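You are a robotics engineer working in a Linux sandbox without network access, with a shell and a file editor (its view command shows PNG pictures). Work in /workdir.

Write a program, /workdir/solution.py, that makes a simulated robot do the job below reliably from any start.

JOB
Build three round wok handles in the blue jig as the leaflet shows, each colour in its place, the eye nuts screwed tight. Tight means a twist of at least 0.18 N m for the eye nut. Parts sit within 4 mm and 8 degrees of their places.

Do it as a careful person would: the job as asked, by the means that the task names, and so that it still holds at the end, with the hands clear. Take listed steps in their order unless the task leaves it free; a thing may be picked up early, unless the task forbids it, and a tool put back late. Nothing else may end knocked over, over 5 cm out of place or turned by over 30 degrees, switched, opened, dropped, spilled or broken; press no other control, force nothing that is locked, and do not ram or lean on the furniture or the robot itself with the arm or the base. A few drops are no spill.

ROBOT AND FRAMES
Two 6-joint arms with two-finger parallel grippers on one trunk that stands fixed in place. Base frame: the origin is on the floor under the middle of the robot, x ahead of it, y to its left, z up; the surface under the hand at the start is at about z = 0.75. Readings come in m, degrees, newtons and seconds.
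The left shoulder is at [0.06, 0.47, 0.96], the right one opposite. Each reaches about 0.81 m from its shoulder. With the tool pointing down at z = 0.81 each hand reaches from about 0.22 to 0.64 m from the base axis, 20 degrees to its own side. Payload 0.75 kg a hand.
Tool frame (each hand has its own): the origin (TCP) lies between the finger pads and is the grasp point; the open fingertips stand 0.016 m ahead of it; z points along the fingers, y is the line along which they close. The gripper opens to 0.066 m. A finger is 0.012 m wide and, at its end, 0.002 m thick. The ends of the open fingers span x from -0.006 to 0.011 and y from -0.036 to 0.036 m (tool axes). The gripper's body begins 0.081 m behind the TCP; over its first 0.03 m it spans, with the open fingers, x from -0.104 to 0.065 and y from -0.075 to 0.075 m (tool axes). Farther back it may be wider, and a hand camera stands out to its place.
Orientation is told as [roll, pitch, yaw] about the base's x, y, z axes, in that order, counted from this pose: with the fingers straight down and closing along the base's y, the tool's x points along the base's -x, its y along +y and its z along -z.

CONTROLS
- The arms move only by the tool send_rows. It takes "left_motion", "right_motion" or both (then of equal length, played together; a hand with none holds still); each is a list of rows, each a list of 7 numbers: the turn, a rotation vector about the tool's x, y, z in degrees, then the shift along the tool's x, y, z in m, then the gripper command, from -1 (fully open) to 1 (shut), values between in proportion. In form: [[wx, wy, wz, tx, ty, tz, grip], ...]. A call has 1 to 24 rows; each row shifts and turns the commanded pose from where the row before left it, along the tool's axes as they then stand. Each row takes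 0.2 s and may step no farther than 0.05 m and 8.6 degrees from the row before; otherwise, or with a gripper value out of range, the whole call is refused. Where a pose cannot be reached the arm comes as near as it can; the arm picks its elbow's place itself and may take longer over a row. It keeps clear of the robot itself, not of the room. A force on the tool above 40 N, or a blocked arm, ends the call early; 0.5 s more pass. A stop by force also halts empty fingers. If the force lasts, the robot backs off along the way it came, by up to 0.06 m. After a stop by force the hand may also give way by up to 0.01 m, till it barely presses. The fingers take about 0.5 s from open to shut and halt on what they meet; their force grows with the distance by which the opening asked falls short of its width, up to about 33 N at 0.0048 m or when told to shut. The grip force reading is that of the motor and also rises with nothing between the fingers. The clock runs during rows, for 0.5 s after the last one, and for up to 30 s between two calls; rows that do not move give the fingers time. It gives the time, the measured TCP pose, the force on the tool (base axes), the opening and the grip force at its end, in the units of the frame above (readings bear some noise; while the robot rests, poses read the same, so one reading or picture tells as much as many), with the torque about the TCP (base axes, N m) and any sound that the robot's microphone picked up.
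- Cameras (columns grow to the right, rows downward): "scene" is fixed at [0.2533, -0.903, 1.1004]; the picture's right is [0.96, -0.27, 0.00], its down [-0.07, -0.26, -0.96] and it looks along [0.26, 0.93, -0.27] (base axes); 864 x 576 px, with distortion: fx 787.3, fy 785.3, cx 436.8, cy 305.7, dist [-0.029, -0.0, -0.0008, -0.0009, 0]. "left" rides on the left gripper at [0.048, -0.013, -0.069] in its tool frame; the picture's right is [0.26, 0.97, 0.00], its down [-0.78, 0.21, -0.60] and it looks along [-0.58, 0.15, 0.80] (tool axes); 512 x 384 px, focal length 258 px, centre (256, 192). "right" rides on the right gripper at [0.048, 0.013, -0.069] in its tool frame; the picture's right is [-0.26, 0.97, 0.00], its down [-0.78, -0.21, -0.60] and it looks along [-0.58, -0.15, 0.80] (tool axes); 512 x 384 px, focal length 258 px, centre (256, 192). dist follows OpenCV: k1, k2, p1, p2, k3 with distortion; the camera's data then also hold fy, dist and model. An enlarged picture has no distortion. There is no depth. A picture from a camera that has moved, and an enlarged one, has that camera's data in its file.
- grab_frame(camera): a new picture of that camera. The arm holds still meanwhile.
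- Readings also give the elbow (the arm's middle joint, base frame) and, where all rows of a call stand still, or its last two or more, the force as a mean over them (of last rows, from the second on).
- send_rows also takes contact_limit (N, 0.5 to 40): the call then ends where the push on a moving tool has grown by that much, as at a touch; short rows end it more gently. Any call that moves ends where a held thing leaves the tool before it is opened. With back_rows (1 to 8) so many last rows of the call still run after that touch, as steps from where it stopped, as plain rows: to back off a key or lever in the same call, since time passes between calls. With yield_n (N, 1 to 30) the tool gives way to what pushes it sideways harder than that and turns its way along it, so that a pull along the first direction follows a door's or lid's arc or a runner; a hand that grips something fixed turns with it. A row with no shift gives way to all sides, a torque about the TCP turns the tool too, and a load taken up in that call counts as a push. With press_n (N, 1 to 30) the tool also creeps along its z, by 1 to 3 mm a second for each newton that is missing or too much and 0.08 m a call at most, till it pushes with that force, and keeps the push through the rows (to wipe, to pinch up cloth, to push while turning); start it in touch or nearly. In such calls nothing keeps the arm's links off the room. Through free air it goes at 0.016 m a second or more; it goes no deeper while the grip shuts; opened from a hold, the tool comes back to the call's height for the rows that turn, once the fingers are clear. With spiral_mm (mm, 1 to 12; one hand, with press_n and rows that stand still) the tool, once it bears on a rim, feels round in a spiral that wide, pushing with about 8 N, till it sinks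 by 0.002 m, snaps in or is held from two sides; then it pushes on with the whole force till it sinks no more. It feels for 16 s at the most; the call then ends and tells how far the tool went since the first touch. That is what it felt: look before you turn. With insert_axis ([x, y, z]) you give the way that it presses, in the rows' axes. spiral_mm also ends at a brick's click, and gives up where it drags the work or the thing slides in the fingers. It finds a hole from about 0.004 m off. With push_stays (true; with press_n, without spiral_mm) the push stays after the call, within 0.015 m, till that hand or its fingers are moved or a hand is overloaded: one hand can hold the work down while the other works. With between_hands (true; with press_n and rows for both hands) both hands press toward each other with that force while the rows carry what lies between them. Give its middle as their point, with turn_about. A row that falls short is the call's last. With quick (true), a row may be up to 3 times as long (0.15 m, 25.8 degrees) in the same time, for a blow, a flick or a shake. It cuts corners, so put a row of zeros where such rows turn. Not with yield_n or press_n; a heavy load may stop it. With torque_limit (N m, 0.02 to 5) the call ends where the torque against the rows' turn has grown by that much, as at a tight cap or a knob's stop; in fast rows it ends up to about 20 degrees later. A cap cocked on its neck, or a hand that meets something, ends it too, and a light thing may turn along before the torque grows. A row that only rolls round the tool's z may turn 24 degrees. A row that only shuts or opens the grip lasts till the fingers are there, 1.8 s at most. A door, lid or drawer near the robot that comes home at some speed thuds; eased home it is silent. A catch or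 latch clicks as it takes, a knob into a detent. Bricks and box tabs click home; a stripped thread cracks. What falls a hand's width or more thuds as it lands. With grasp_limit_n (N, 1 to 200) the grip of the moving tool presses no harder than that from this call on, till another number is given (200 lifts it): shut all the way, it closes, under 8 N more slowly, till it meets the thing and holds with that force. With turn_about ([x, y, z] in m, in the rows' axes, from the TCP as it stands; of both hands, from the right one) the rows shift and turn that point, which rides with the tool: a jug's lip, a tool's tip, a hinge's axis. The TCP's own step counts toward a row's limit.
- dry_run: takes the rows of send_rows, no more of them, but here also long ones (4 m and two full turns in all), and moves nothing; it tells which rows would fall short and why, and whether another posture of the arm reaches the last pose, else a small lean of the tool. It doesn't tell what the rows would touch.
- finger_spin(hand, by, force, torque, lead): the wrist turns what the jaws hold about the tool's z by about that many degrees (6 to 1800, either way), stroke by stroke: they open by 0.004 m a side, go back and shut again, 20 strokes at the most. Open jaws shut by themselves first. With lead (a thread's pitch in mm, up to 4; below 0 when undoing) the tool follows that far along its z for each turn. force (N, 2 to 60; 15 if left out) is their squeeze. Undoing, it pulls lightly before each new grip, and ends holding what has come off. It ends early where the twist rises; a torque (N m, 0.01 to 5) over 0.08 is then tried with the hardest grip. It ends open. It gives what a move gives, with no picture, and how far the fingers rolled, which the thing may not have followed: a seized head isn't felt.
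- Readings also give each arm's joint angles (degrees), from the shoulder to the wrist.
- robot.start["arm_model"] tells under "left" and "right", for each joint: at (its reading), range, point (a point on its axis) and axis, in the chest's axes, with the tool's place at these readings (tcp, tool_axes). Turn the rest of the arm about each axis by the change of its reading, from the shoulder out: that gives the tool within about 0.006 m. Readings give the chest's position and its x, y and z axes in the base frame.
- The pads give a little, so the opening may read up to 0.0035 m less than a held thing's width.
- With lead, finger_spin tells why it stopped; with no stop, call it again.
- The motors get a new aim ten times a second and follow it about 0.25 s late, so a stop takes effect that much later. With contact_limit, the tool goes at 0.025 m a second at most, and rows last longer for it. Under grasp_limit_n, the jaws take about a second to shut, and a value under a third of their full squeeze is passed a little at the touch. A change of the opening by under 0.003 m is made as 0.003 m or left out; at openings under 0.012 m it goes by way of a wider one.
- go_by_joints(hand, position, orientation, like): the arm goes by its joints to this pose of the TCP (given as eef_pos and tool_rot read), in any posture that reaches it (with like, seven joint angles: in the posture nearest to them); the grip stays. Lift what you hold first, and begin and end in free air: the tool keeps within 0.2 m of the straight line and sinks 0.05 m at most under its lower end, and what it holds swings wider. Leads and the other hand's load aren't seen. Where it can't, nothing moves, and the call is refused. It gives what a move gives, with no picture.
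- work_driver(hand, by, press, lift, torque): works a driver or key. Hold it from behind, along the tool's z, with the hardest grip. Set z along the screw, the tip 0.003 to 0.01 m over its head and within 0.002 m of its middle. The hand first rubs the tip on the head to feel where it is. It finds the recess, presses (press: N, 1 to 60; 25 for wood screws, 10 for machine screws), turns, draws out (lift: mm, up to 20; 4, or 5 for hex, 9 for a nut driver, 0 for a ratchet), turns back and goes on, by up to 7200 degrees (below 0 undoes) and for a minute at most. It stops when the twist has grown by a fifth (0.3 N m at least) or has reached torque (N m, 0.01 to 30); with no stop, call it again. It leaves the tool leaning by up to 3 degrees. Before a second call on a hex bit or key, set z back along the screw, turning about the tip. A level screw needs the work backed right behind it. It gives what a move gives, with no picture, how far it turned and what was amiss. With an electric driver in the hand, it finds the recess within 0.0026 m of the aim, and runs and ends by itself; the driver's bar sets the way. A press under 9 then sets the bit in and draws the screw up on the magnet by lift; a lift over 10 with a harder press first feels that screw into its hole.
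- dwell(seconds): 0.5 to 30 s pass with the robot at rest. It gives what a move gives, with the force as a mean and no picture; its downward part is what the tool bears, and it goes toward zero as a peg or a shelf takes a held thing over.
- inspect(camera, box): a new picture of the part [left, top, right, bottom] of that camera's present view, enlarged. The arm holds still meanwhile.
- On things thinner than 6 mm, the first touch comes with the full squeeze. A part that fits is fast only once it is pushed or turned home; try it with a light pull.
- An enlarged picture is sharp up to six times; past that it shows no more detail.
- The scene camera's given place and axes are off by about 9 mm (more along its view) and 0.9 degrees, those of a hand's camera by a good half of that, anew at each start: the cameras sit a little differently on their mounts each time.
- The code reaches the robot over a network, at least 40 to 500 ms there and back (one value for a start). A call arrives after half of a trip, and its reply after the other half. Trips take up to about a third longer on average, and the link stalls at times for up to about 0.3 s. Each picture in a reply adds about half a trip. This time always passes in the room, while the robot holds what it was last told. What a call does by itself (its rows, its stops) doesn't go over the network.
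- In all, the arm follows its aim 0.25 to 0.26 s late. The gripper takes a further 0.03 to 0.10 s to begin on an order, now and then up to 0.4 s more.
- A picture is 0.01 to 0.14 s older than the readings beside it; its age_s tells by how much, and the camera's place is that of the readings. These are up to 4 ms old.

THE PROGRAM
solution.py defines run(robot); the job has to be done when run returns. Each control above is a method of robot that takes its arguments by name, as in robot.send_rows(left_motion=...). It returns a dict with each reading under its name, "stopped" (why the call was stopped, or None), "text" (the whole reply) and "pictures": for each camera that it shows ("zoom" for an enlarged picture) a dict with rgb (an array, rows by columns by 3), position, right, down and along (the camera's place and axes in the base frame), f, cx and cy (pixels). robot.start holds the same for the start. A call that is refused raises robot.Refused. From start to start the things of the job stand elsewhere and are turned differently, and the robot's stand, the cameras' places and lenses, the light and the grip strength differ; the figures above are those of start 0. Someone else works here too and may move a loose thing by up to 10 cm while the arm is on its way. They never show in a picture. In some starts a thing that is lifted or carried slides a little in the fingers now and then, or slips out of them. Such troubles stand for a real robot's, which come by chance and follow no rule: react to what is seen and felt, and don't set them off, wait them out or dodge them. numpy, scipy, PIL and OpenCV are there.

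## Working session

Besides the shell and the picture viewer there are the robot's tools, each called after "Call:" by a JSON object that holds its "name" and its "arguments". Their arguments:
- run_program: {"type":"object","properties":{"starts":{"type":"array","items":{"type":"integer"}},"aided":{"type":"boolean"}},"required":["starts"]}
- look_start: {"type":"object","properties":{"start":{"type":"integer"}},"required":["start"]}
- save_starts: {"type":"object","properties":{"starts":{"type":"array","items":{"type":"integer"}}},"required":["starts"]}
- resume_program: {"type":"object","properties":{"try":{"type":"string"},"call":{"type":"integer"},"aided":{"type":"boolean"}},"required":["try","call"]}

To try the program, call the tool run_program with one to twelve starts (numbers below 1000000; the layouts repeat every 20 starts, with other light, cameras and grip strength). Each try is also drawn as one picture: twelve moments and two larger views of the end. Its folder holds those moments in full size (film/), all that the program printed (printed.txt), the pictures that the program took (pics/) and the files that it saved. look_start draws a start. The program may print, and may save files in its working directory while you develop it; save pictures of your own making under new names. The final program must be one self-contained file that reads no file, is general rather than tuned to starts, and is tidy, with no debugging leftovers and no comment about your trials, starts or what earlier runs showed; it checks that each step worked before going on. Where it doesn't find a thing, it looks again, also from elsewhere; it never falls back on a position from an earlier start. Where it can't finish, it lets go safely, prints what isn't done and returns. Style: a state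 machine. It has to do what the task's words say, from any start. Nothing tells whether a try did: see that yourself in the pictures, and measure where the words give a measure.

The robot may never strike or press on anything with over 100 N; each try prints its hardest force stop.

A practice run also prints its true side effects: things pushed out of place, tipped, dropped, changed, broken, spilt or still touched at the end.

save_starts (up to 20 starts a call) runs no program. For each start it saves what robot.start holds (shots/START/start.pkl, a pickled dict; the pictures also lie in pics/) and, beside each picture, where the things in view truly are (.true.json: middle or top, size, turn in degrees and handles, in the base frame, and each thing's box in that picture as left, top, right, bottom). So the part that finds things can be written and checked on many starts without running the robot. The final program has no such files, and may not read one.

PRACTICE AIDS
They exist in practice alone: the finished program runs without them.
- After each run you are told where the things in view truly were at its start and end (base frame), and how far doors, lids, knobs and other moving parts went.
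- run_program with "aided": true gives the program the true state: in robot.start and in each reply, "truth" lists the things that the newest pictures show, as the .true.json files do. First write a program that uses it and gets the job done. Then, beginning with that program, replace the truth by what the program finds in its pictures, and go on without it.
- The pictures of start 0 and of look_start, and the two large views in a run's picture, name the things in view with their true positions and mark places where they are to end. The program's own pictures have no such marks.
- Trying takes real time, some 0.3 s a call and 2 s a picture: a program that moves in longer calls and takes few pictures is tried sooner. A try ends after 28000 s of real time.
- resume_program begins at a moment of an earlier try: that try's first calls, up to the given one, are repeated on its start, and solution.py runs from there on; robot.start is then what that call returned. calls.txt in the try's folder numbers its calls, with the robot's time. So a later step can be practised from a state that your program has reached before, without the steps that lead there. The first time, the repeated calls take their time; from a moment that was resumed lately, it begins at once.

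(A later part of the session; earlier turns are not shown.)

```bash
cd /workdir && cat src/a_geo.py src/d_arm.py
```

```text
"""Builds three round wok handles in the blue jig, as the leaflet shows."""
from collections import namedtuple
from itertools import combinations, product

import cv2
import numpy as np
from scipy.optimize import least_squares
from scipy.spatial import ConvexHull
from scipy.spatial.transform import Rotation

MM = 1e-3
DEG = np.pi / 180
TABLE = 0.75
UP = np.array([0.0, 0.0, 1.0])
FINGERS_DOWN = np.diag([-1.0, 1.0, -1.0])


# ---------------------------------------------------------------- geometry

def turn(vector):
    return cv2.Rodrigues(np.asarray(vector, float))[0]


def turn_vector(matrix):
    return Rotation.from_matrix(matrix).as_rotvec()


def frame(place=(0, 0, 0), axes=None):
    pose = np.eye(4)
    pose[:3, 3] = place
    if axes is not None:
        pose[:3, :3] = axes
    return pose


def frame_from_columns(place, columns):
    return frame(place, Rotation.from_matrix(np.transpose(columns)).as_matrix())


def inverse(pose):
    return frame(-pose[:3, :3].T @ pose[:3, 3], pose[:3, :3].T)


def nudge(six):
    return frame(six[:3], turn(six[3:6]))


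def moved(pose, shift):
    return frame(shift) @ pose


def apply(pose, points):
    return np.asarray(points) @ pose[:3, :3].T + pose[:3, 3]


def unit(vectors):
    return vectors / np.maximum(np.linalg.norm(vectors, axis=-1, keepdims=True), 1e-12)


def difference(start, end):
    """Shift and turn, in base axes, that lead from one pose to the other."""
    return np.r_[end[:3, 3] - start[:3, 3], turn_vector(end[:3, :3] @ start[:3, :3].T)]


def alike(first, second, shift, angle):
    step = abs(difference(first, second))
    return step[:3].max() < shift and step[3:].max() < angle


def between(start, end, share):
    step = difference(start, end) * share
    return frame(start[:3, 3] + step[:3], turn(step[3:]) @ start[:3, :3])


def steps_needed(start, end, shift, angle):
    step = difference(start, end)
    return max(1, int(np.ceil(max(np.linalg.norm(step[:3]) / shift, np.linalg.norm(step[3:]) / angle))))


def heading(angle):
    return np.array([np.cos(angle), np.sin(angle), 0.0])


def yaw_of(pose):
    return np.arctan2(pose[1, 0], pose[0, 0])


def hand_axes(azimuth, lean):
    """Fingers down, leaning toward the azimuth, and closing along a level line."""
    return turn(UP * azimuth) @ turn([0, -lean, 0]) @ FINGERS_DOWN


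def wrapped(angle, period=2 * np.pi):
    return (angle + period / 2) % period - period / 2


def jaw_heading(pose):
    """The level direction of the plane between the jaws."""
    return np.arctan2(-pose[0, 1], pose[1, 1])


def roll_into_plane(pose, yaw):
    """The roll, from a little back to most of a half turn on, that lines the jaws up with an upright plane."""
    along_x, along_y, _ = heading(yaw + np.pi / 2) @ pose[:3, :3]
    return wrapped(np.arctan2(-along_x, along_y) - 60 * DEG, np.pi) + 60 * DEG


def level_distance(a, b):
    return np.linalg.norm(np.asarray(a)[..., :2] - np.asarray(b)[..., :2], axis=-1)


# ---------------------------------------------------------------- arms

class Trouble(Exception):
    """A step did not work out."""


class Arm:
    """One arm with its hand's camera. Poses are true ones: the readings, corrected by the calibration."""
    JOINTS = [0, 1, 3, 4, 5, 6]
    LEAD = np.array([0.06, 0.95, 0.18, 0.08, 0.08, 0.08]) * DEG
    WEIGHTS = np.array([1, 1, 1, 0.2, 0.2, 0.2])
    OPENING, EASY_STRETCH, FULL_STRETCH = 0.066, 0.568, 0.585

    def __init__(self, robot, side):
        self.robot, self.side = robot, side
        model, chest = robot.start["arm_model"][side], np.array(robot.start["chest position"])
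        self.rest = np.radians(model["at"])[self.JOINTS]
        self.limits = np.radians(model["range"])[self.JOINTS]
        self.axes = unit(np.array(model["axis"])[self.JOINTS])
        self.pivots = np.array(model["point"])[self.JOINTS] + chest
        self.rest_pose = frame_from_columns(np.array(model["tcp"]) + chest, model["tool_axes"])
        self.shoulder = self.pivots[1]
        self.told_mount = inverse(self.rest_pose) @ self.told_camera(robot.start["pictures"][side])
        self.mount, self.offsets = self.told_mount, np.zeros(6)
        picture = robot.start["pictures"][side]
        self.focal, self.centre, self.size = picture["f"], (picture["cx"], picture["cy"]), np.shape(picture["rgb"])[1::-1]
        self.lead, self.grip = np.zeros(6), -1.0
        self.note(robot.start)

    @staticmethod
    def told_camera(picture):
        return frame_from_columns(picture["position"], [picture["right"], picture["down"], picture["along"]])

    def chain(self, joints, with_slopes=False):
        """The tool's pose at these joint angles and, if asked for, how it moves with each of them."""
        pose, axes, pivots = np.eye(4), [], []
        for axis, pivot, angle in zip(self.axes, self.pivots, joints - self.rest):
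            axes.append(pose[:3, :3] @ axis)
            pivots.append(apply(pose, pivot))
            swing = turn(axis * angle)
            pose = pose @ frame(pivot - swing @ pivot, swing)
        pose = pose @ self.rest_pose
        if not with_slopes:
            return pose
        return pose, np.vstack([np.cross(axes, pose[:3, 3] - np.array(pivots)).T, np.transpose(axes)])

    def solve(self, goal, joints, rounds=25, damping=1e-6):
        for _ in range(rounds):
            pose, slopes = self.chain(joints, True)
            slopes = slopes * self.WEIGHTS[:, None]
            step = np.linalg.solve(slopes.T @ slopes + damping * np.eye(6), slopes.T @ (difference(pose, goal) * self.WEIGHTS))
            joints = joints + step * min(1, 0.3 / max(abs(step).max(), 1e-9))
            if abs(step).max() < 1e-5:
                break
        return joints

    def note(self, reply):
        told = frame(reply[self.side + "_eef_pos"],
                     Rotation.from_euler("xyz", reply[self.side + "_tool_rot"], degrees=True).as_matrix() @ FINGERS_DOWN)
        self.joints = self.solve(told, np.radians(reply[self.side + "_joint angles"])[self.JOINTS], 1, 0.015)
        self.width = reply[self.side + "_gripper_width"]
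        self.reply = reply

    @property
    def pose(self):
        return self.chain(self.joints + self.offsets)

    def camera(self, joints):
        return self.chain(joints + self.offsets) @ self.mount

    def bearing(self, point):
        return np.arctan2(point[1] - self.shoulder[1], point[0] - self.shoulder[0])

    def stretch(self, pose):
        """Distance from the shoulder to the wrist when the tool has this pose."""
        return np.linalg.norm(apply(pose, (0, 0, -0.2)) - self.shoulder)

    def posture(self, pose):
        """Joint angles for a pose, with the elbow up and the wrist bent down."""
        swing = wrapped(self.bearing(pose[:3, 3]) - self.bearing(self.rest_pose[:3, 3])) * self.axes[0][2]
        return self.solve(pose, np.array([self.rest[0] + swing, 0.5, 1.2, 0, 1.0, 0]), 40)

    def can_take(self, pose, bend=14 * DEG, stretch=FULL_STRETCH):
        if self.stretch(pose) > stretch:
            return False
        joints = self.posture(pose)
        return (abs(difference(self.chain(joints), pose)).max() < 1e-3 and joints[4] > bend and abs(joints[3]) < 80 * DEG
                and (joints > self.limits[:, 0] + 0.1).all() and (joints < self.limits[:, 1] - 0.1).all())

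    def can_pass(self, poses):
        """Whether the arm can go through these closely spaced poses without straightening its wrist or winding it up."""
        joints = self.joints + self.offsets
        for pose in poses:
            joints = self.solve(pose, joints, 4)
            if joints[4] < 4 * DEG or (joints < self.limits[:, 0] - 0.1).any() or (joints > self.limits[:, 1] + 0.1).any():
                return False
        return True

    def rows(self, start, end):
        count = steps_needed(start, end, 0.048, 8.3 * DEG)
        poses = [between(start, end, k / count) for k in range(count + 1)]
        steps = [inverse(a) @ b for a, b in zip(poses, poses[1:])]
        return [[*np.degrees(turn_vector(s[:3, :3])).tolist(), *s[:3, 3].tolist(), self.grip] for s in steps]

    def send(self, rows, **options):
        for first in range(0, len(rows), 24):
            self.note(self.robot.send_rows(**{self.side + "_motion": rows[first:first + 24]}, **options))
            if self.reply["stopped"]:
                break
        return self.reply["stopped"]

    def follow(self, path, **options):
        """Plays a list of joint angles, and tells why it was stopped, if it was.

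        Friction lets a joint follow only when its command leads it. So a lead is added in the
        direction of travel, and taken off at the end lest the joint creep on."""
        at, lead, commands = self.joints, self.lead, [self.joints + self.lead]
        for joints in path:
            moving = abs(joints - at) > 0.08 * self.LEAD
            at, lead = np.where(moving, joints, at), np.where(moving, np.sign(joints - at) * self.LEAD, lead)
            commands.append(at + lead)
        poses = [self.chain(joints) for joints in commands + [at + lead, at]]
        stopped = self.send([row for a, b in zip(poses, poses[1:]) for row in self.rows(a, b)], **options)
        self.lead = lead if stopped else np.zeros(6)
        return stopped

    def go(self, *goals, pace=0.04, **options):
        """Moves in straight lines through the goals, easing in and out, by at most so many m a row."""
        path, pose, joints = [], self.pose, self.joints + self.offsets
        for goal in goals:
            count = steps_needed(pose, goal, pace / 1.5, 5 * DEG) + 2
            for share in np.arange(1, count + 1) / count:
                joints = self.solve(between(pose, goal, share ** 2 * (3 - 2 * share)), joints)
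                path.append(joints - self.offsets)
            pose = goal
        return self.follow(path, **options)

    def dipped(self, depth):
        """The joint angles with the tool that much lower by a turn of the shoulder alone."""
        slopes = self.chain(self.joints + self.offsets, True)[1]
        return self.joints - np.eye(6)[1] * depth / slopes[2, 1]

    def dip(self, depth, **options):
        """Lowers the tool by the shoulder alone: the other joints stay stuck, so it does not wander."""
        count = int(abs(depth) / (1.5 * MM)) + 2
        return self.follow([self.dipped(depth * (k + 1) / count) for k in range(count)], **options)

    def sink(self, height, push=12 * MM):
        """Dips to that height and tells whether it got there before the command led by so much."""
        excess = 0
        while (wanted := self.pose[2, 3] - height) > 1.5 * MM:
            if excess > push:
                self.lead = self.dipped(excess) - self.joints
                return False
            self.dip(wanted)
            excess += max(self.pose[2, 3] - height, 0)
        return True

    def settle(self, goal, across, along, load=np.eye(4), tries=5):
        """Corrects the place of the tool, or of its load, till it is that near the goal, level and in height."""
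        for attempt in range(tries):
            miss = difference(self.pose @ load, goal)
            if np.hypot(*miss[:2]) < across and abs(miss[2]) < along and (attempt or abs(miss[3:]).max() < DEG):
                break
            self.go(goal @ inverse(load))

    def roll(self, angle, **options):
        """Turns the tool about its own axis by the last joint alone."""
        count = int(abs(angle) / (22 * DEG)) + 1
        return self.send([[0, 0, angle / DEG / count, 0, 0, 0, self.grip]] * count, **options)

    def rolled(self, pose):
        """How far the tool is turned about its own axis from that pose: from a quarter turn back to three forward."""
        return wrapped(yaw_of(inverse(pose) @ self.pose) - np.pi / 2) + np.pi / 2

    def twist(self):
        """The torque that the tool exerts about its own axis."""
        return -self.pose[:3, 2] @ self.reply[self.side + "_moment"]

    def unwind(self):
        self.follow([self.joints * (1, 1, 1, 1, 1, 0)])

    def relax(self):
        """Takes the command back to where the arm is, so that it no longer pushes."""
        self.follow([])

    def shut(self):
        self.grip = 1.0
        self.send([[0, 0, 0, 0, 0, 0, self.grip]] * 3)

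    def set_jaws(self, width, **options):
        grip, self.grip = self.grip, float(np.clip(1 - 2 * width / self.OPENING, -1, 1))
        if grip != self.grip:
            self.send([[0, 0, 0, 0, 0, 0, self.grip]] * 2, **options)

    def look(self, point=None, zoom=1):
        """A picture of this hand's camera, enlarged around a point if one is given."""
        if point is None:
            picture = self.robot.grab_frame(camera=self.side)["pictures"][self.side]
        else:
            ahead = apply(inverse(self.camera(self.joints)), point)
            half = np.divide(self.size, 2 * zoom)
            middle = np.clip(self.focal * ahead[:2] / ahead[2] + self.centre, half, self.size - half)
            picture = self.robot.inspect(camera=self.side, box=np.r_[middle - half, middle + half].round(1).tolist())["pictures"]["zoom"]
        joints = self.solve(self.told_camera(picture) @ inverse(self.told_mount), self.joints, 2, 1e-4)
        view = View(picture, self, joints, self.width)
        view.leave_out_fingers(self.chain(joints + self.offsets), self.width)
        return view

    def viewing(self, point, axes, distance, above_centre=0.0):
        """The tool's pose, with these axes, from which the camera sees the point that far away."""
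        sight = axes @ self.mount[:3, :3] @ (0, -np.sin(above_centre), np.cos(above_centre))
        return frame(point - sight * distance - axes @ self.mount[:3, 3], axes)
```

```bash
cd /workdir && cat src/f_room.py src/g_find.py
```

```text
# ---------------------------------------------------------------- the parts, and the room between them

# seat: height of the foot in a finished handle; tips: height of the fingertips in a grip; reach: how far the
# fingertips pass the axis; opening: of the jaws before a grip; girth: what they hold; leeway: of the aim at the
# entry; leans: of the hand (from, best, to); plain: the least support that makes a sighting plain; colours: by
# place in the jig, from the yellow dot on; repose: how it lies on its side, if it can.
Kind = namedtuple("Kind", "name shape seat tips reach opening girth leeway leans plain colours repose")
# slope: of the axis; height: of the foot's middle; waist: where along the axis it is taken; girth: what the jaws
# hold there; reversible: whether its two ends are alike.
Repose = namedtuple("Repose", "slope height waist girth reversible")
# pose: of the tool, in the part's frame.
Grip = namedtuple("Grip", "pose opening girth")


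def part_kind(name, shape, sizes, leans, plain, colours, repose):
    repose = repose and Repose(repose[0] * DEG, *np.array(repose[1:]) * MM, shape in (LONG, BAND))
    return Kind(name, shape, *np.array(sizes) * MM, np.array(leans) * DEG, plain, colours, repose)


RODS = part_kind("socket rod", ROD, (0, 88, 8, 24, 6, 0.8), (14, 24, 46), 0.47, ("steel",) * 3, (-3.7, 13.2, 58, 6))
GUARDS = part_kind("flame guard", GUARD, (35, 4.2, 3, 43, 31.4, 1), (10, 22, 46), 0.48, ("steel",) * 3, None)
LONGS = part_kind("long grip", LONG, (47, 26, 7, 45, 31.4, 1), (10, 22, 54), 0.42, ("beech", "green", "black"), (0, 15.7, 33, 31.4))
BANDS = part_kind("grip band", BAND, (109, 2.5, 3, 43, 31.4, 1), (10, 22, 46), 0.46, ("red", "white", "yellow"), (0, 15.7, 9, 31.4))
ENDS = part_kind("grip end", END, (121, 4.5, 5, 45, 31.4, 1), (10, 22, 46), 0.38, ("green", "black", "beech"), (-2, 16, 14, 31.4))
NUTS = part_kind("eye nut", NUT, (151, 18.5, 6.4, 30, 5, 0.8), (8, 10, 28), 0.37, ("chrome",) * 3, (-14, 11.3, 25.5, 29))
LEAFLET = [RODS, GUARDS, LONGS, BANDS, ENDS, NUTS]
RACK_FLOOR = 4 * MM


class Part:
    """A part as last seen; it has no pose while it is missing. Its place is the jig's pocket that it is in or over, if any."""

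    def __init__(self, kind, colour):
        self.kind, self.colour, self.pose, self.place = kind, colour, None, None

    def __str__(self):
        return "%s %s" % (self.colour, self.kind.name)

    @property
    def foot(self):
        return self.pose[:3, 3]

    @property
    def yaw(self):
        return yaw_of(self.pose)

    @property
    def middle(self):
        return middle_of(self.kind.shape, self.pose)

    def skin(self):
        return apply(self.pose, self.kind.shape.skin)


def middle_of(shape, pose):
    return apply(pose, UP * shape.middle_height)


def is_fallen(pose):
    return pose[2, 2] < 0.7


def upright(foot, yaw):
    return frame(foot, turn(UP * yaw))


def lying(kind, spot, azimuth):
    """The pose of a part that lies on its side with its middle over the spot and its top toward the azimuth."""
    axes = turn(UP * (azimuth + np.pi / 2)) @ turn((np.pi / 2 - kind.repose.slope, 0, 0))
    return frame(spot + UP * kind.repose.height - axes[:, 2] * (1, 1, 0) * kind.shape.middle_height, axes)


def pinch(point, floor, reach, azimuth, lean):
    """The tool's pose that has the fingertips that far past a point, or above it if they would get below the floor."""
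    axes = hand_axes(azimuth, lean)
    height = max(point[2], floor + 4.9 * MM * abs(np.sin(lean)) + reach * np.cos(lean))
    return frame((*point[:2], height) - axes @ (3.4 * MM, 0, 15.7 * MM - reach), axes)


def grip_pose(kind, foot, azimuth, lean):
    """The tool's pose for a grip on an upright part."""
    return pinch(foot, foot[2] + kind.tips, kind.reach, azimuth, lean)


def backed_off(pose, distance):
    return pose @ frame((0, 0, -distance))


class Hand:
    """The room that a hand and its load take up, as convex lumps in the tool's frame."""
    RAIL, HOUSING, WRIST = [(-19, 22), (-75, 75), (-100, -67)], [(-104, -20), (-24, 24), (-136, -100)], [(-34, 32), (-32, 32), (-230, -95)]

    def __init__(self, arm, width, load=None):
        camera = [(15, 66), arm.told_mount[1, 3] / MM + np.array([-19, 19]), (-100, -62)]
        body = [np.array(list(product(*spans))) * MM for spans in (self.RAIL, self.HOUSING, self.WRIST, camera)]
        loads = [] if load is None else [load]
        self.lumps, self.aloft = body + Fingers(width).both(Fingers.BULK), np.vstack(body + loads)
        self.faces = [np.unique(ConvexHull(lump).equations.round(6), axis=0) for lump in self.lumps + loads]

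    def skin(self, pose):
        return apply(pose, np.vstack([(lump[:, None] + lump).reshape(-1, 3) / 2 for lump in self.lumps]))

    def clearance(self, pose, obstacles):
        near = apply(inverse(pose), obstacles[np.linalg.norm(obstacles - pose[:3, 3], axis=1) < 0.26])
        gaps = [(near @ faces[:, :3].T + faces[:, 3]).max(1).min(initial=1) for faces in self.faces]
        return min(gaps + [apply(pose, self.aloft)[:, 2].min() - TABLE])


def descent(hand, pose, obstacles, wanted, step):
    """How much of the wanted way straight down is free for the hand."""
    depth = 0
    while depth + step < wanted and hand.clearance(moved(pose, -UP * (depth + step)), obstacles) > 9 * MM:
        depth += step
    return depth


def strain(arm, hand, poses, obstacles):
    """How awkward these poses are for an arm; infinite if it cannot take them or they touch something."""
    stretch, twist = max(arm.stretch(pose) for pose in poses), wrapped(jaw_heading(poses[0]) - arm.bearing(poses[0][:3, 3]))
    if stretch > arm.FULL_STRETCH or abs(twist) > 125 * DEG:
        return np.inf
    gap = min(hand.clearance(pose, obstacles) for pose in poses)
    if gap < 3 * MM or not all(arm.can_take(pose) for pose in (poses[0], poses[-1])):
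        return np.inf
    return (max(0, 14 * MM - gap) / (4 * MM)) ** 2 + (max(0, stretch - 0.55) / 0.012) ** 2 + (twist / (50 * DEG)) ** 2


def raised(arm, pose, height, back=0.0):
    """The pose at that height or above, drawn back toward the shoulder as far as asked and as the reach needs."""
    inward = -heading(arm.bearing(pose[:3, 3]))
    pose = moved(pose, UP * max(0, height - pose[2, 3]) + inward * back)
    return moved(pose, inward * 1.2 * max(0, arm.stretch(pose) - 0.57))


def passing(way):
    for a, b in zip(way, way[1:]):
        for share in np.linspace(0, 1, steps_needed(a, b, 12 * MM, 5 * DEG) + 1):
            yield between(a, b, share)


def route(arm, hand, goal, obstacles, margin=22 * MM):
    """Poses that lead the hand to the goal with the most room, up to the margin, and by the shortest such way."""
    start = arm.pose
    ways = [[start, raised(arm, start, height, back), raised(arm, goal, height, ahead), goal]
            for height in np.arange(0.8, 1.11, 0.05) for back in (0, 0.1) for ahead in (0, 0.1)]
    ways.sort(key=lambda way: sum(np.linalg.norm(a[:3, 3] - b[:3, 3]) for a, b in zip(way, way[1:])))
    ends = [(pose[:3, 3], hand.clearance(pose, obstacles) - 2 * MM) for pose in (start, goal)]

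    def lack(pose):
        wanted = min([margin] + [gap + 0.2 * np.linalg.norm(pose[:3, 3] - point) for point, gap in ends])
        return wanted - hand.clearance(pose, obstacles)

    best = (np.inf, None)
    for way in ways if arm.stretch(goal) < arm.FULL_STRETCH + 10 * MM else ():
        worst, poses = 0, []
        for pose in passing(way):
            worst, poses = max(worst, lack(pose)), poses + [pose]
            if worst >= best[0]:
                break
        if worst < best[0] and all(arm.can_take(pose, 8 * DEG) for pose in way[1:-1]) and arm.can_pass(poses):
            best = worst, way
        if best[0] == 0:
            break
    if best[0] > margin:
        raise Trouble("there is no free way for the %s hand" % arm.side)
    return [b for a, b in zip(best[1], best[1][1:]) if b is goal or abs(difference(a, b)).max() > 2 * MM]


# ---------------------------------------------------------------- finding the parts

TILE, GRID = 40 * MM, 2.5 * MM
# How much lighter, redder and bluer than the table the top of a part looks.
TINTS = {"steel": (0.25, -0.14, 0.28), "chrome": (0, 0, 0), "white": (0.55, -0.14, 0.28), "black": (-0.65, -0.1, 0.28),
         "red": (-0.42, 1.2, 0.33), "yellow": (-0.06, 0, -1.2), "green": (-0.36, -0.85, -0.03), "beech": (0.18, 0.05, -0.17)}


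def best_views(views, point, count):
    """The nearest views that have the point well in sight."""
    around = point + np.vstack([corners(15 * MM, 15 * MM, UP * 15 * MM), np.zeros(3)])
    showing = [view for view in views if view.shows(view.pixels(around)).all()]
    return sorted(showing, key=lambda view: np.linalg.norm(view.camera[:3, 3] - point) / view.focal)[:count]


def votes(views, shape, pose, shifts):
    """How well the views agree that the shape has this pose, for each of these shifts of it."""
    scores = []
    for view in views:
        to_camera = inverse(view.camera)
        points, _, normals = contour(Sight(view, shape, to_camera @ pose), 5)
        pixels = view.project(apply(to_camera, apply(pose, points) + shifts[:, None]))
        u, v = np.clip(pixels.round().astype(int), 0, np.subtract(view.free.shape[::-1], 1)).T
        if len(points) > 7:
            scores.append(view.edge_maps()[direction_bins(normals)[:, None], v, u].mean(0) / 255)
    return np.sum(scores, axis=0) / (len(scores) + 0.5) if scores else np.zeros(len(shifts))


def standing_stances(kind):
    """The poses in which a part may stand at the origin."""
    return [upright(UP * RACK_FLOOR * (kind is RODS), yaw) for yaw in (np.arange(0, np.pi, np.pi / 6) if kind is NUTS else [0])]


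def lying_stances(kind):
    """The poses in which a part may lie at the origin."""
    azimuths = np.arange(0, np.pi if kind.repose.reversible else 2 * np.pi, 5 * MM / max(kind.shape.height / 2, 0.02))
    return [lying(kind, np.zeros(3), azimuth) for azimuth in azimuths]


def likely_poses(views, shape, stances, tiles):
    """The poses that the pictures' edges suggest for a shape that rests in one of these stances, the best first."""
    steps = np.arange(-TILE / 2, TILE / 2, GRID) + GRID / 2
    shifts, found = np.array(list(product(steps, steps, [0]))), []
    for tile in tiles:
        near = best_views(views, tile, 4)
        scores = np.array([votes(near, shape, moved(stance, tile), shifts) for stance in stances])
        stance, shift = np.unravel_index(scores.argmax(), scores.shape)
        if scores.max() > 0.4:
            found.append((scores.max(), moved(stances[stance], tile + shifts[shift])))
    poses = [pose for _, pose in sorted(found, key=lambda entry: -entry[0])]
    return [pose for k, pose in enumerate(poses) if all(level_distance(pose[:3, 3], p[:3, 3]) > 0.02 for p in poses[:k])][:20]


def shifted_on_table(shape, pose, step):
    """The pose with the shape's middle shifted by the step's x and y, and turned about the upright by its last value."""
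    middle = middle_of(shape, pose)
    return upright(middle + (*step[:2], 0), step[-1]) @ moved(pose, -middle)


def resting(view, shape, guess, reach):
    """How far from the guess one picture shows a resting shape (x, y and turn), and the support for that."""
    if is_fallen(guess):
        pose, support = sighting(view, shape, guess, reach, tilt=5 * DEG)
    else:
        pose, support = sighting(view, shape, guess, reach, spin=10 * DEG if shape is NUT else 1e-5)
    middle, expected = middle_of(shape, pose), middle_of(shape, guess)
    ray = middle - view.camera[:3, 3]
    shift = middle + ray * (expected - middle)[2] / ray[2] - expected
    return np.r_[shift[:2], difference(guess, pose)[5]], support


def spun_sighting(view, shape, guess, reach, spins):
    """The best sighting of a shape that may be turned about its axis by about one of these angles; the first is the likeliest."""
    found = [sighting(view, shape, guess @ upright((0, 0, 0), spin * DEG), reach, 2 * DEG, 4 * DEG if shape.period else 1e-5)
             for spin in spins]
    return max(found, key=lambda entry: entry[1] + 0.03 * (entry is found[0]))


def colour_mismatch(view, part, pose):
    """Near 0 if the picture shows the part's colour at this pose, and 1 or more if it shows another."""
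    shape, middle = part.kind.shape, middle_of(part.kind.shape, pose)
    if is_fallen(pose):
        own = view.colour_at(circle(5 * MM, middle + UP * shape.radius, 2 * MM)[0])
    else:
        own = view.colour_at(apply(pose, circle(8.5 * MM, UP * shape.height, 2 * MM)[0]))
    around = view.colour_at(np.vstack([circle(radius, (*middle[:2], TABLE), 5 * MM)[0] for radius in (0.03, 0.045, 0.06)]))
    red, green, blue = np.log(own / around)
    tint = np.array(TINTS[part.colour])
    mismatch = np.linalg.norm(tint - ((red + green + blue) / 3, red - green, blue - green)) / (0.2 + 0.3 * np.linalg.norm(tint))
    return 0 if part.kind is RODS or np.isnan(mismatch) else mismatch


def examine(views, shape, guess):
    """The pose and support that these views together give to a shape that rests near the guess."""
    steps, supports = zip(*[resting(view, shape, guess, 3 * MM) for view in views])
    step = np.average(steps, axis=0, weights=np.square(supports) + 1e-9)
    return shifted_on_table(shape, guess, step), np.sum(supports) / (len(views) + 0.3)


def find_parts(views, parts, tiles, fallen_too):
    """Gives a pose to each of the parts that has none yet and that the views show on these tiles of the table."""
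    options = []
    for kind in LEAFLET:
        missing, guesses = [part for part in parts if part.kind is kind and part.pose is None], []
        if missing:
            guesses += likely_poses(views, kind.shape, standing_stances(kind), tiles)
        if missing and fallen_too and kind.repose:
            guesses += likely_poses(views, kind.shape, lying_stances(kind), tiles)
        for guess in guesses:
            if near := best_views(views, guess[:3, 3], 5):
                pose, support = examine(near, kind.shape, guess)
                options += [(support - 0.1 * np.median([colour_mismatch(view, part, pose) for view in near]) ** 2, part, pose)
                            for part in missing]
    for merit, part, pose in sorted(options, key=lambda option: -option[0]):
        taken = [other.middle for other in parts if other.pose is not None]
        free = all(level_distance(middle, middle_of(part.kind.shape, pose)) > 0.025 for middle in taken)
        if merit > part.kind.plain and part.pose is None and free:
            part.pose = pose
            say('  found', part, part.middle * 1e3, 'FALLEN' * int(is_fallen(pose)), '%.0f %.2f' % (part.yaw / DEG, merit))


def in_fingers(view, shape, guess):
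    """The pose in the tool's frame of a held shape, which may have slid or swung from the guess, and its support."""
    mount, pads = view.arm.mount, np.array([3, 0, 8]) * MM
    doubt = [3 * MM, 0.5 * MM, 3 * MM, 1 * DEG, 2.5 * DEG, 1 * DEG, 2 * DEG if shape is NUT else 1e-5]

    def sight(pose):
        return Sight(view, shape, inverse(mount) @ pose)

    def shifted(pose):
        return moved(pose, mount[:3, :3] @ best_shift(sight(pose), 5 * MM) * (1, 0, 1))

    def promise(pose):
        _, pixels, normals = contour(sight(pose))
        u, v = pixels.round().astype(int).T
        return np.sum(view.edge_maps()[direction_bins(normals), v, u] / 255 - 0.25)

    def fitted(start):
        """The fitted pose, its support, and its evidence: that grows with the length of outline that is borne out."""
        def pose(values):
            return nudge(values) @ start @ frame(axes=turn(UP * values[6]))

        fit = fit_edges(lambda values: [sight(pose(values))], doubt, reaches=(5, 4, 3, 2, 1.5, 1.2, 1))
        support = np.nan_to_num(fit.support[0])
        return pose(fit.values), support, (support - 0.15) * len(contour(sight(pose(fit.values)))[0])

    pose, support, evidence = fitted(shifted(guess))
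    if support < 0.65:
        slides = np.arange(0, shape.height - apply(inverse(guess), pads)[2] + 6 * MM, 6 * MM)
        slid = [shifted(frame(pads, turn((0, swing * DEG, 0))) @ moved(guess @ frame(-UP * slide), -pads))
                for slide in slides for swing in (0, 10, -10, 20, -20, 32, -32)]
        deeper = [shifted(moved(guess, mount[:3, 2] * (depth, 0, depth))) for depth in (-5 * MM, 5 * MM)]
        other = max(map(fitted, sorted(slid, key=promise)[-4:] + deeper), key=lambda entry: entry[2])
        if other[1] > support + 0.15 and other[2] > 1.25 * evidence:
            return other[:2]
    return pose, support
```

```bash
cd /workdir && cat src/b_shapes.py src/c_view.py
```

```text
# ---------------------------------------------------------------- shapes
# A shape gives the edges that an eye at a given place sees, as points and tangents. Sizes are written in mm.

SIGHT_STEPS = np.r_[0.3, 0.6, 1, 1.5, 2:12, 12:70:2.5] * MM


def line(start, end, spacing):
    count = max(1, int(round(np.linalg.norm(end - start) / spacing)))
    shares = (np.arange(count)[:, None] + 0.5) / count
    return start + shares * (end - start), np.tile(unit(end - start), (count, 1))


def circle(radius, centre, spacing):
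    a = np.linspace(0, 2 * np.pi, max(8, int(2 * np.pi * radius / spacing)), endpoint=False)
    return centre + radius * np.c_[np.cos(a), np.sin(a), 0 * a], np.c_[-np.sin(a), np.cos(a), 0 * a]


def corners(half_x, half_y, centre):
    return centre + np.array([(-1, -1, 0), (1, -1, 0), (1, 1, 0), (-1, 1, 0)]) * (half_x, half_y, 0)


def rectangle(half_x, half_y, centre, spacing):
    points = corners(half_x, half_y, centre)
    return [line(a, b, spacing) for a, b in zip(points, np.roll(points, 1, 0))]


def box(half_x, half_y, height, spacing):
    uprights = [line(foot, foot + UP * height, spacing) for foot in corners(half_x, half_y, 0)]
    return rectangle(half_x, half_y, 0, spacing) + rectangle(half_x, half_y, UP * height, spacing) + uprights


class Shape:
    def edges(self, eye, spacing):
        raise NotImplementedError

    def contains(self, points):
        return np.zeros(points.shape[:-1], bool)

    def hides(self, points, eye):
        return self.contains(points[:, None] + SIGHT_STEPS[:, None] * unit(eye - points)[:, None]).any(1)

    def outline(self, eye, spacing):
        points, tangents = map(np.vstack, zip(*self.edges(eye, spacing)))
        seen = ~self.hides(points, eye)
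        return points[seen], tangents[seen]


class Turned(Shape):
    """A round body: its profile as (radius, height) from the foot up, and the circles that show as edges.

    The bulk is a profile that holds the whole body. The body looks the same after each turn by its period."""
    period = 0

    def __init__(self, profile, circles, bulk=None):
        self.profile, self.circles, bulk = (np.array(v, float).reshape(-1, 2) * MM for v in (profile, circles, bulk or profile))
        self.radius, self.height = np.vstack([bulk, self.circles]).max(0)
        self.middle_height = min(self.height, 0.06) / 2
        levels = np.vstack([bulk] + [line(a, b, 8 * MM)[0] for a, b in zip(bulk, bulk[1:])])
        self.skin = np.vstack([circle(radius, UP * height, 8 * MM)[0] for radius, height in levels])

    def contains(self, points):
        heights = self.profile[:, 1] + np.arange(len(self.profile)) * 1e-8
        radii = np.interp(points[..., 2], heights, self.profile[:, 0], left=0, right=0)
        return np.hypot(points[..., 0], points[..., 1]) < radii - 0.06 * MM

    def edges(self, eye, spacing):
        found = [circle(radius, UP * height, spacing) for radius, height in self.circles]
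        for (r0, z0), (r1, z1) in zip(self.profile, self.profile[1:]):
            if z1 - z0 < 1.2 * MM:
                continue
            cosine = (r0 + (r1 - r0) / (z1 - z0) * (eye[2] - z0)) / max(np.hypot(*eye[:2]), 1e-9)
            for side in (-1, 1) if abs(cosine) < 1 else ():
                out = heading(np.arctan2(eye[1], eye[0]) + side * np.arccos(cosine))
                found.append(line(out * r0 + UP * z0, out * r1 + UP * z1, spacing))
        return found


class SocketRod(Turned):
    """A square foot, a collar and a long shank."""
    period, half_foot, chamfer, foot = np.pi / 2, 7.67 * MM, 2 * MM, 22 * MM

    def __init__(self):
        super().__init__([(11, 22), (11, 35), (3, 35), (3, 158.8), (1.8, 160)], [(11, 22), (11, 35), (3, 158.8)],
                         [(11.3, 0), (11.3, 35), (3, 35), (3, 160)])

    def contains(self, points):
        half = np.array([self.half_foot, self.half_foot, self.foot / 2])
        return super().contains(points) | (abs(points - UP * half[2]) < half - 0.06 * MM).all(-1)

    def edges(self, eye, spacing):
        foot = box(self.half_foot, self.half_foot, self.foot - self.chamfer, spacing)
        return super().edges(eye, spacing) + [(points + UP * self.chamfer, tangents) for points, tangents in foot]


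class EyeNut(Turned):
    """A collar with a ring on top; the ring lies in the x-z plane."""
    period, ring, tube, eye_height = np.pi, 12 * MM, 2.5 * MM, 25.5 * MM

    def __init__(self):
        collar = [(9, 0), (9, 10.7), (8.2, 13.5)]
        super().__init__(collar, collar, [(9, 0), (9, 12), (14.5, 21), (14.5, 30), (7, 40)])

    def contains(self, points):
        off_ring = np.hypot(np.hypot(points[..., 0], points[..., 2] - self.eye_height) - self.ring, points[..., 1])
        return super().contains(points) | (off_ring < self.tube - 0.15 * MM)

    def edges(self, eye, spacing):
        points, tangents = (v[:, [0, 2, 1]] for v in circle(self.ring, 0, spacing))
        points = points + UP * self.eye_height
        across = unit(np.cross(tangents, eye - points)) * self.tube
        return super().edges(eye, spacing) + [(points + across, tangents), (points - across, tangents)]


class Mouth(Shape):
    """The rim of one of the jig's pockets."""
    half = 8.4 * MM

    def edges(self, eye, spacing):
        return rectangle(self.half, self.half, 0, spacing)


class JigBlock(Shape):
    half_x, half_y, height, floor, pitch = np.array([32, 125, 25.7, 6, 85]) * MM
    dot, dot_radius = np.array([-20, 113, 25.7]) * MM, 6 * MM

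    def hull(self):
        return np.vstack([corners(self.half_x, self.half_y, UP * z) for z in (0, self.height)])

    def mouth(self, place):
        return np.array([0, (1 - place) * self.pitch, self.height])

    def skin(self):
        across, along = np.meshgrid(np.linspace(-1, 1, 7) * self.half_x, np.linspace(-1, 1, 29) * (self.half_y + 0.02))
        return np.vstack([np.c_[across.ravel(), along.ravel(), np.full(across.size, z)] for z in (self.height / 2, self.height)])

    def contains(self, points):
        return (abs(points) < np.array([self.half_x, self.half_y, self.height]) - 0.1 * MM).all(-1)

    def edges(self, eye, spacing):
        found = box(self.half_x, self.half_y, self.height, 2 * spacing) + [circle(self.dot_radius, self.dot, spacing)]
        for place in range(3):
            found += rectangle(Mouth.half, Mouth.half, self.mouth(place), spacing)
        return found


class Fingers(Shape):
    """Both fingers, in the tool's frame."""
    SHARP = [[(8.3, 0, 15.7), (-1.5, 0, 15.7)], [(-1.5, 0, 15.7), (-15.7, 4, -25)], [(8.3, 2.2, 15.7), (15.6, 17.7, -20)]]
    BULK = [[(8.3, 0, 15.7), (-1.5, 0, 15.7), (8.3, 2.2, 15.7), (-27, 5, -55), (23, 5, -55), (23, 34, -55), (-27, 34, -55)],
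            [(25, 3, -30), (25, 26, -30), (28, 3, -42), (28, 34, -42), (15, 3, -60), (15, 34, -60)]]

    def __init__(self, width):
        self.width = width

    def both(self, groups):
        return [(np.array(g) * MM + (0, self.width / 2, 0)) * (1, side, 1) for g in groups for side in (-1, 1)]

    def edges(self, eye, spacing):
        return [line(a + 0.07 * (b - a), b - 0.07 * (b - a), np.linalg.norm(b - a) / 16) for a, b in self.both(self.SHARP)]


JIG, MOUTH, ROD, NUT = JigBlock(), Mouth(), SocketRod(), EyeNut()
TIP = Turned([(3, -45), (3, -1.2), (1.8, 0)], [(3, -12.2), (1.8, 0)])
GUARD = Turned([(20, 0), (20, 2.2), (15.7, 2.2), (15.7, 11.5)], [(20, 0), (20, 2.2), (15.7, 2.2), (15.7, 11.5), (4.8, 12)])
LONG = Turned([(13.9, 0), (15.2, 15.5), (15.7, 31), (15.2, 46.5), (13.9, 62)], [(13.9, 0), (13.9, 62), (4.8, 62)])
BAND = Turned([(15.2, 0), (15.7, 0.5), (15.7, 11.5)], [(15.7, 0.5), (15.7, 11.5), (4.8, 12)])
END = Turned([(14.75, 0), (15.7, 10), (15.45, 17), (14.6, 23), (13.1, 27), (10.3, 30)], [(14.75, 0), (10.3, 30), (4.8, 30)])
CROWN = Turned([(r, z - 39) for r, z in END.profile / MM] + [(3, -9), (3, -1.2), (1.8, 0)], [(10.3, -9), (4.8, -9), (1.8, 0)])


# ---------------------------------------------------------------- pictures

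class View:
    """A picture of a hand's camera, with the arm's joint angles and opening at that moment."""

    def __init__(self, picture, arm, joints, width):
        self.arm, self.joints, self.width = arm, joints, width
        self.focal, self.centre = picture["f"], np.array([picture["cx"], picture["cy"]]) - 0.5
        self.rgb = np.asarray(picture["rgb"])
        logs = np.log(self.rgb.astype(np.float32) + 25)
        tones = np.dstack([logs.mean(2), 1.5 * (logs[..., 0] - logs[..., 1]), 1.5 * (logs[..., 1] - logs[..., 2])])
        tones = cv2.GaussianBlur(tones, (0, 0), 0.9)
        self.slopes = [cv2.Sobel(tones, -1, 1, 0, scale=1 / 8), cv2.Sobel(tones, -1, 0, 1, scale=1 / 8)]
        self.free = np.ones(self.rgb.shape[:2], np.uint8)
        self.maps, self.camera = None, arm.camera(joints)

    def project(self, points):
        """Pixels of points that are given in the camera's frame."""
        return self.focal * points[..., :2] / np.maximum(points[..., 2:], 2 * MM) + self.centre

    def pixels(self, points):
        return self.project(apply(inverse(self.camera), points))

    def on_level(self, pixels, height):
        camera = self.camera
        rays = np.c_[(pixels - self.centre) / self.focal, np.ones(len(pixels))] @ camera[:3, :3].T
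        return camera[:3, 3] + rays * (height - camera[2, 3]) / np.minimum(rays[:, 2:], -1e-3)

    def patch(self, points, margin=0):
        """Mask of the hull of points that are given in the camera's frame."""
        hull = cv2.convexHull(np.clip(self.project(points), -2e4, 2e4).round().astype(np.int32))
        mask = cv2.fillConvexPoly(np.zeros_like(self.free), hull, 1)
        return cv2.polylines(mask, [hull], True, 1, 2 * margin + 1)

    def leave_out(self, points, margin=2):
        """Disregards the part of the picture that the hull of these points covers."""
        self.free = self.free & (1 - self.patch(apply(inverse(self.camera), points), margin + int(self.focal / 150)))

    def leave_out_fingers(self, tool, width):
        for points in Fingers(width).both(Fingers.BULK):
            self.leave_out(apply(tool, points))

    def shows(self, pixels):
        rows, columns = self.free.shape
        inside = ((pixels > 3) & (pixels < (columns - 4, rows - 4))).all(-1)
        whole = pixels[inside].round().astype(int)
        inside[inside] = self.free[whole[:, 1], whole[:, 0]] > 0
        return inside

    def slope_along(self, pixels, directions):
        """How fast brightness and colour change at these pixels along these directions."""
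        u, v = pixels[..., 0].astype(np.float32), pixels[..., 1].astype(np.float32)
        return sum(cv2.remap(self.slopes[k], u, v, cv2.INTER_LINEAR) * directions[..., k, None] for k in (0, 1))

    def edge_maps(self):
        """For each of eight directions, how clearly an edge across it lies near each pixel (0 to 255)."""
        if self.maps is None:
            self.maps = []
            for cosine, sine, _ in map(heading, np.arange(8) * np.pi / 8):
                across = np.linalg.norm(self.slopes[0] * cosine + self.slopes[1] * sine, axis=2)
                along = np.linalg.norm(self.slopes[1] * cosine - self.slopes[0] * sine, axis=2)
                clear = np.maximum(across - along, 0)
                clear = cv2.dilate(np.uint8(255 * clear / (clear + 0.02)), np.ones((3, 3)))
                self.maps.append(cv2.GaussianBlur(clear, (0, 0), 1))
            self.maps = np.array(self.maps)
        return self.maps

    def colour_at(self, points):
        pixels = self.pixels(points)
        whole = pixels[self.shows(pixels)].round().astype(int)
        return np.median(self.rgb[whole[:, 1], whole[:, 0]], axis=0) + 5.0 if len(whole) else np.full(3, np.nan)

    def blue(self):
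        """Mask of what has the jig's colour, judged against the table."""
        logs = np.log(cv2.GaussianBlur(self.rgb, (0, 0), 1.2).astype(np.float32) + 8)
        coolness = logs[..., 2] - logs[..., 0]
        return (coolness > np.percentile(coolness[self.free > 0], 20) + 0.53).astype(np.uint8) * self.free


Sight = namedtuple("Sight", "view shape pose")
Fit = namedtuple("Fit", "values support spread")


def contour(sight, apart=4):
    """The shape's visible edge points, with their pixels and their normals in the picture."""
    view, shape, pose = sight
    spacing = apart * max(np.linalg.norm(pose[:3, 3]), 0.05) / view.focal
    points, tangents = shape.outline(inverse(pose)[:3, 3], spacing)
    ahead = apply(pose, points)
    pixels = view.project(ahead)
    shown = view.shows(pixels) & (ahead[:, 2] > 0.02)
    along = unit(view.project(apply(pose, points + 0.1 * MM * tangents)) - pixels)[shown]
    return points[shown], pixels[shown], np.c_[along[:, 1], -along[:, 0]]


def direction_bins(normals):
    return (np.arctan2(normals[..., 1], normals[..., 0]) * 8 / np.pi).round().astype(int) % 8


def best_shift(sight, reach):
    """The shift across the line of sight, of up to reach m, that lays the shape best on the picture's edges."""
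    view, _, pose = sight
    points, pixels, normals = contour(sight)
    if len(points) < 4:
        return np.zeros(3)
    metres = np.median(apply(pose, points)[:, 2]) / view.focal
    span = int(reach / metres) + 1
    maps = np.pad(np.where(view.free, view.edge_maps(), np.uint8(40)), ((0, 0), (span, span), (span, span)), constant_values=40)
    votes = np.zeros((2 * span + 1, 2 * span + 1), np.float32)
    for (u, v), direction in zip(pixels.round().astype(int), direction_bins(normals)):
        votes += maps[direction, v:v + 2 * span + 1, u:u + 2 * span + 1]
    offsets = np.arange(-span, span + 1) ** 2 / span ** 2
    return np.r_[np.subtract(cv2.minMaxLoc(votes * (1 - 0.12 * (offsets + offsets[:, None])))[3], span) * metres, 0]


def nearest_edges(view, pixels, normals, reach):
    """How far along each normal the best edge lies, and how clear that edge is (0 to 1)."""
    offsets = np.arange(-np.ceil(2.5 * reach) - 1, np.ceil(2.5 * reach) + 1.1, 0.5)
    probes = pixels[:, None] + offsets[:, None] * normals[:, None]
    beside = 1.3 * np.c_[-normals[:, 1], normals[:, 0]][:, None]
    strength = np.linalg.norm(sum(view.slope_along(probes + k * beside, normals[:, None]) for k in (-1, 0, 1)), axis=2) / 3
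    peak = np.zeros(strength.shape, bool)
    peak[:, 1:-1] = (strength[:, 1:-1] >= strength[:, :-2]) & (strength[:, 1:-1] > strength[:, 2:])
    merit = peak * strength ** 2.5 / (strength ** 2 + 0.02 ** 2) * np.exp(-0.5 * (offsets / reach) ** 2)
    rows, best = np.arange(len(pixels)), np.clip(merit.argmax(1), 1, len(offsets) - 2)
    before, top, after = (strength[rows, best + k] for k in (-1, 0, 1))
    fine = np.clip(0.5 * (before - after) / np.minimum(before - 2 * top + after, -1e-9), -0.5, 0.5)
    return offsets[best] + 0.5 * fine, peak[rows, best] * top ** 2 / (top ** 2 + 0.015 ** 2)


def fit_edges(model, doubt, start=None, reaches=(6, 4, 3, 2, 1.5, 1.2, 1, 1)):
    """Finds the values for which the sights that model(values) gives lie on the pictures' edges.

    The values are expected to be zero, give or take their doubt. The result tells for each sight
    which share of its outline the picture bears out (not a number where it is out of view)."""
    doubt = np.array(doubt, float)
    scaled = np.zeros(len(doubt)) if start is None else start / doubt
    for reach in reaches:
        sights = model(scaled * doubt)
        marks = [contour(sight) for sight in sights]
        used = [k for k, mark in enumerate(marks) if len(mark[0]) > 3]
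        if not used:
            return Fit(scaled * doubt, np.full(len(sights), np.nan), doubt)
        offsets, clarity = map(np.concatenate, zip(*[nearest_edges(sights[k].view, *marks[k][1:], reach) for k in used]))

        def drift(values):
            now = model(values * doubt)
            return np.concatenate([((now[k].view.project(apply(now[k].pose, marks[k][0])) - marks[k][1]) * marks[k][2]).sum(1)
                                   for k in used])

        slopes = np.stack([drift(scaled + 1e-3 * axis) * 1e3 for axis in np.eye(len(doubt))], 1)
        step = np.zeros(len(doubt))
        for _ in range(4):
            weights = clarity / (1 + ((slopes @ step - offsets) / (0.6 * reach)) ** 2) / (2 * reach) ** 2
            normal = slopes.T @ (weights[:, None] * slopes) + np.eye(len(doubt))
            step = np.linalg.solve(normal, slopes.T @ (weights * offsets) - scaled)
        scaled = scaled + step
    borne_out = clarity * np.exp(-0.5 * ((slopes @ step - offsets) / 0.8) ** 2)
    support = np.full(len(sights), np.nan)
    support[used] = [part.mean() for part in np.split(borne_out, np.cumsum([len(marks[k][0]) for k in used])[:-1])]
    return Fit(scaled * doubt, support, np.sqrt(np.diag(np.linalg.inv(normal))) * doubt)


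def sighting(view, shape, guess, reach, tilt=0.3 * DEG, spin=1e-5, depth=2 * MM):
    """The pose of a shape that one picture shows within reach of the guess, and its support."""
    to_camera = inverse(view.camera)
    pose = moved(to_camera @ guess, best_shift(Sight(view, shape, to_camera @ guess), reach))
    fit = fit_edges(lambda values: [Sight(view, shape, moved(pose, values[:3]) @ frame(axes=turn(values[3:])))],
                    [2 * MM, 2 * MM, depth, tilt, tilt, spin], reaches=(5, 4, 3, 2, 1.5, 1.2, 1))
    pose = moved(pose, fit.values[:3]) @ frame(axes=turn(fit.values[3:]))
    return view.camera @ pose, np.nan_to_num(fit.support[0])
```

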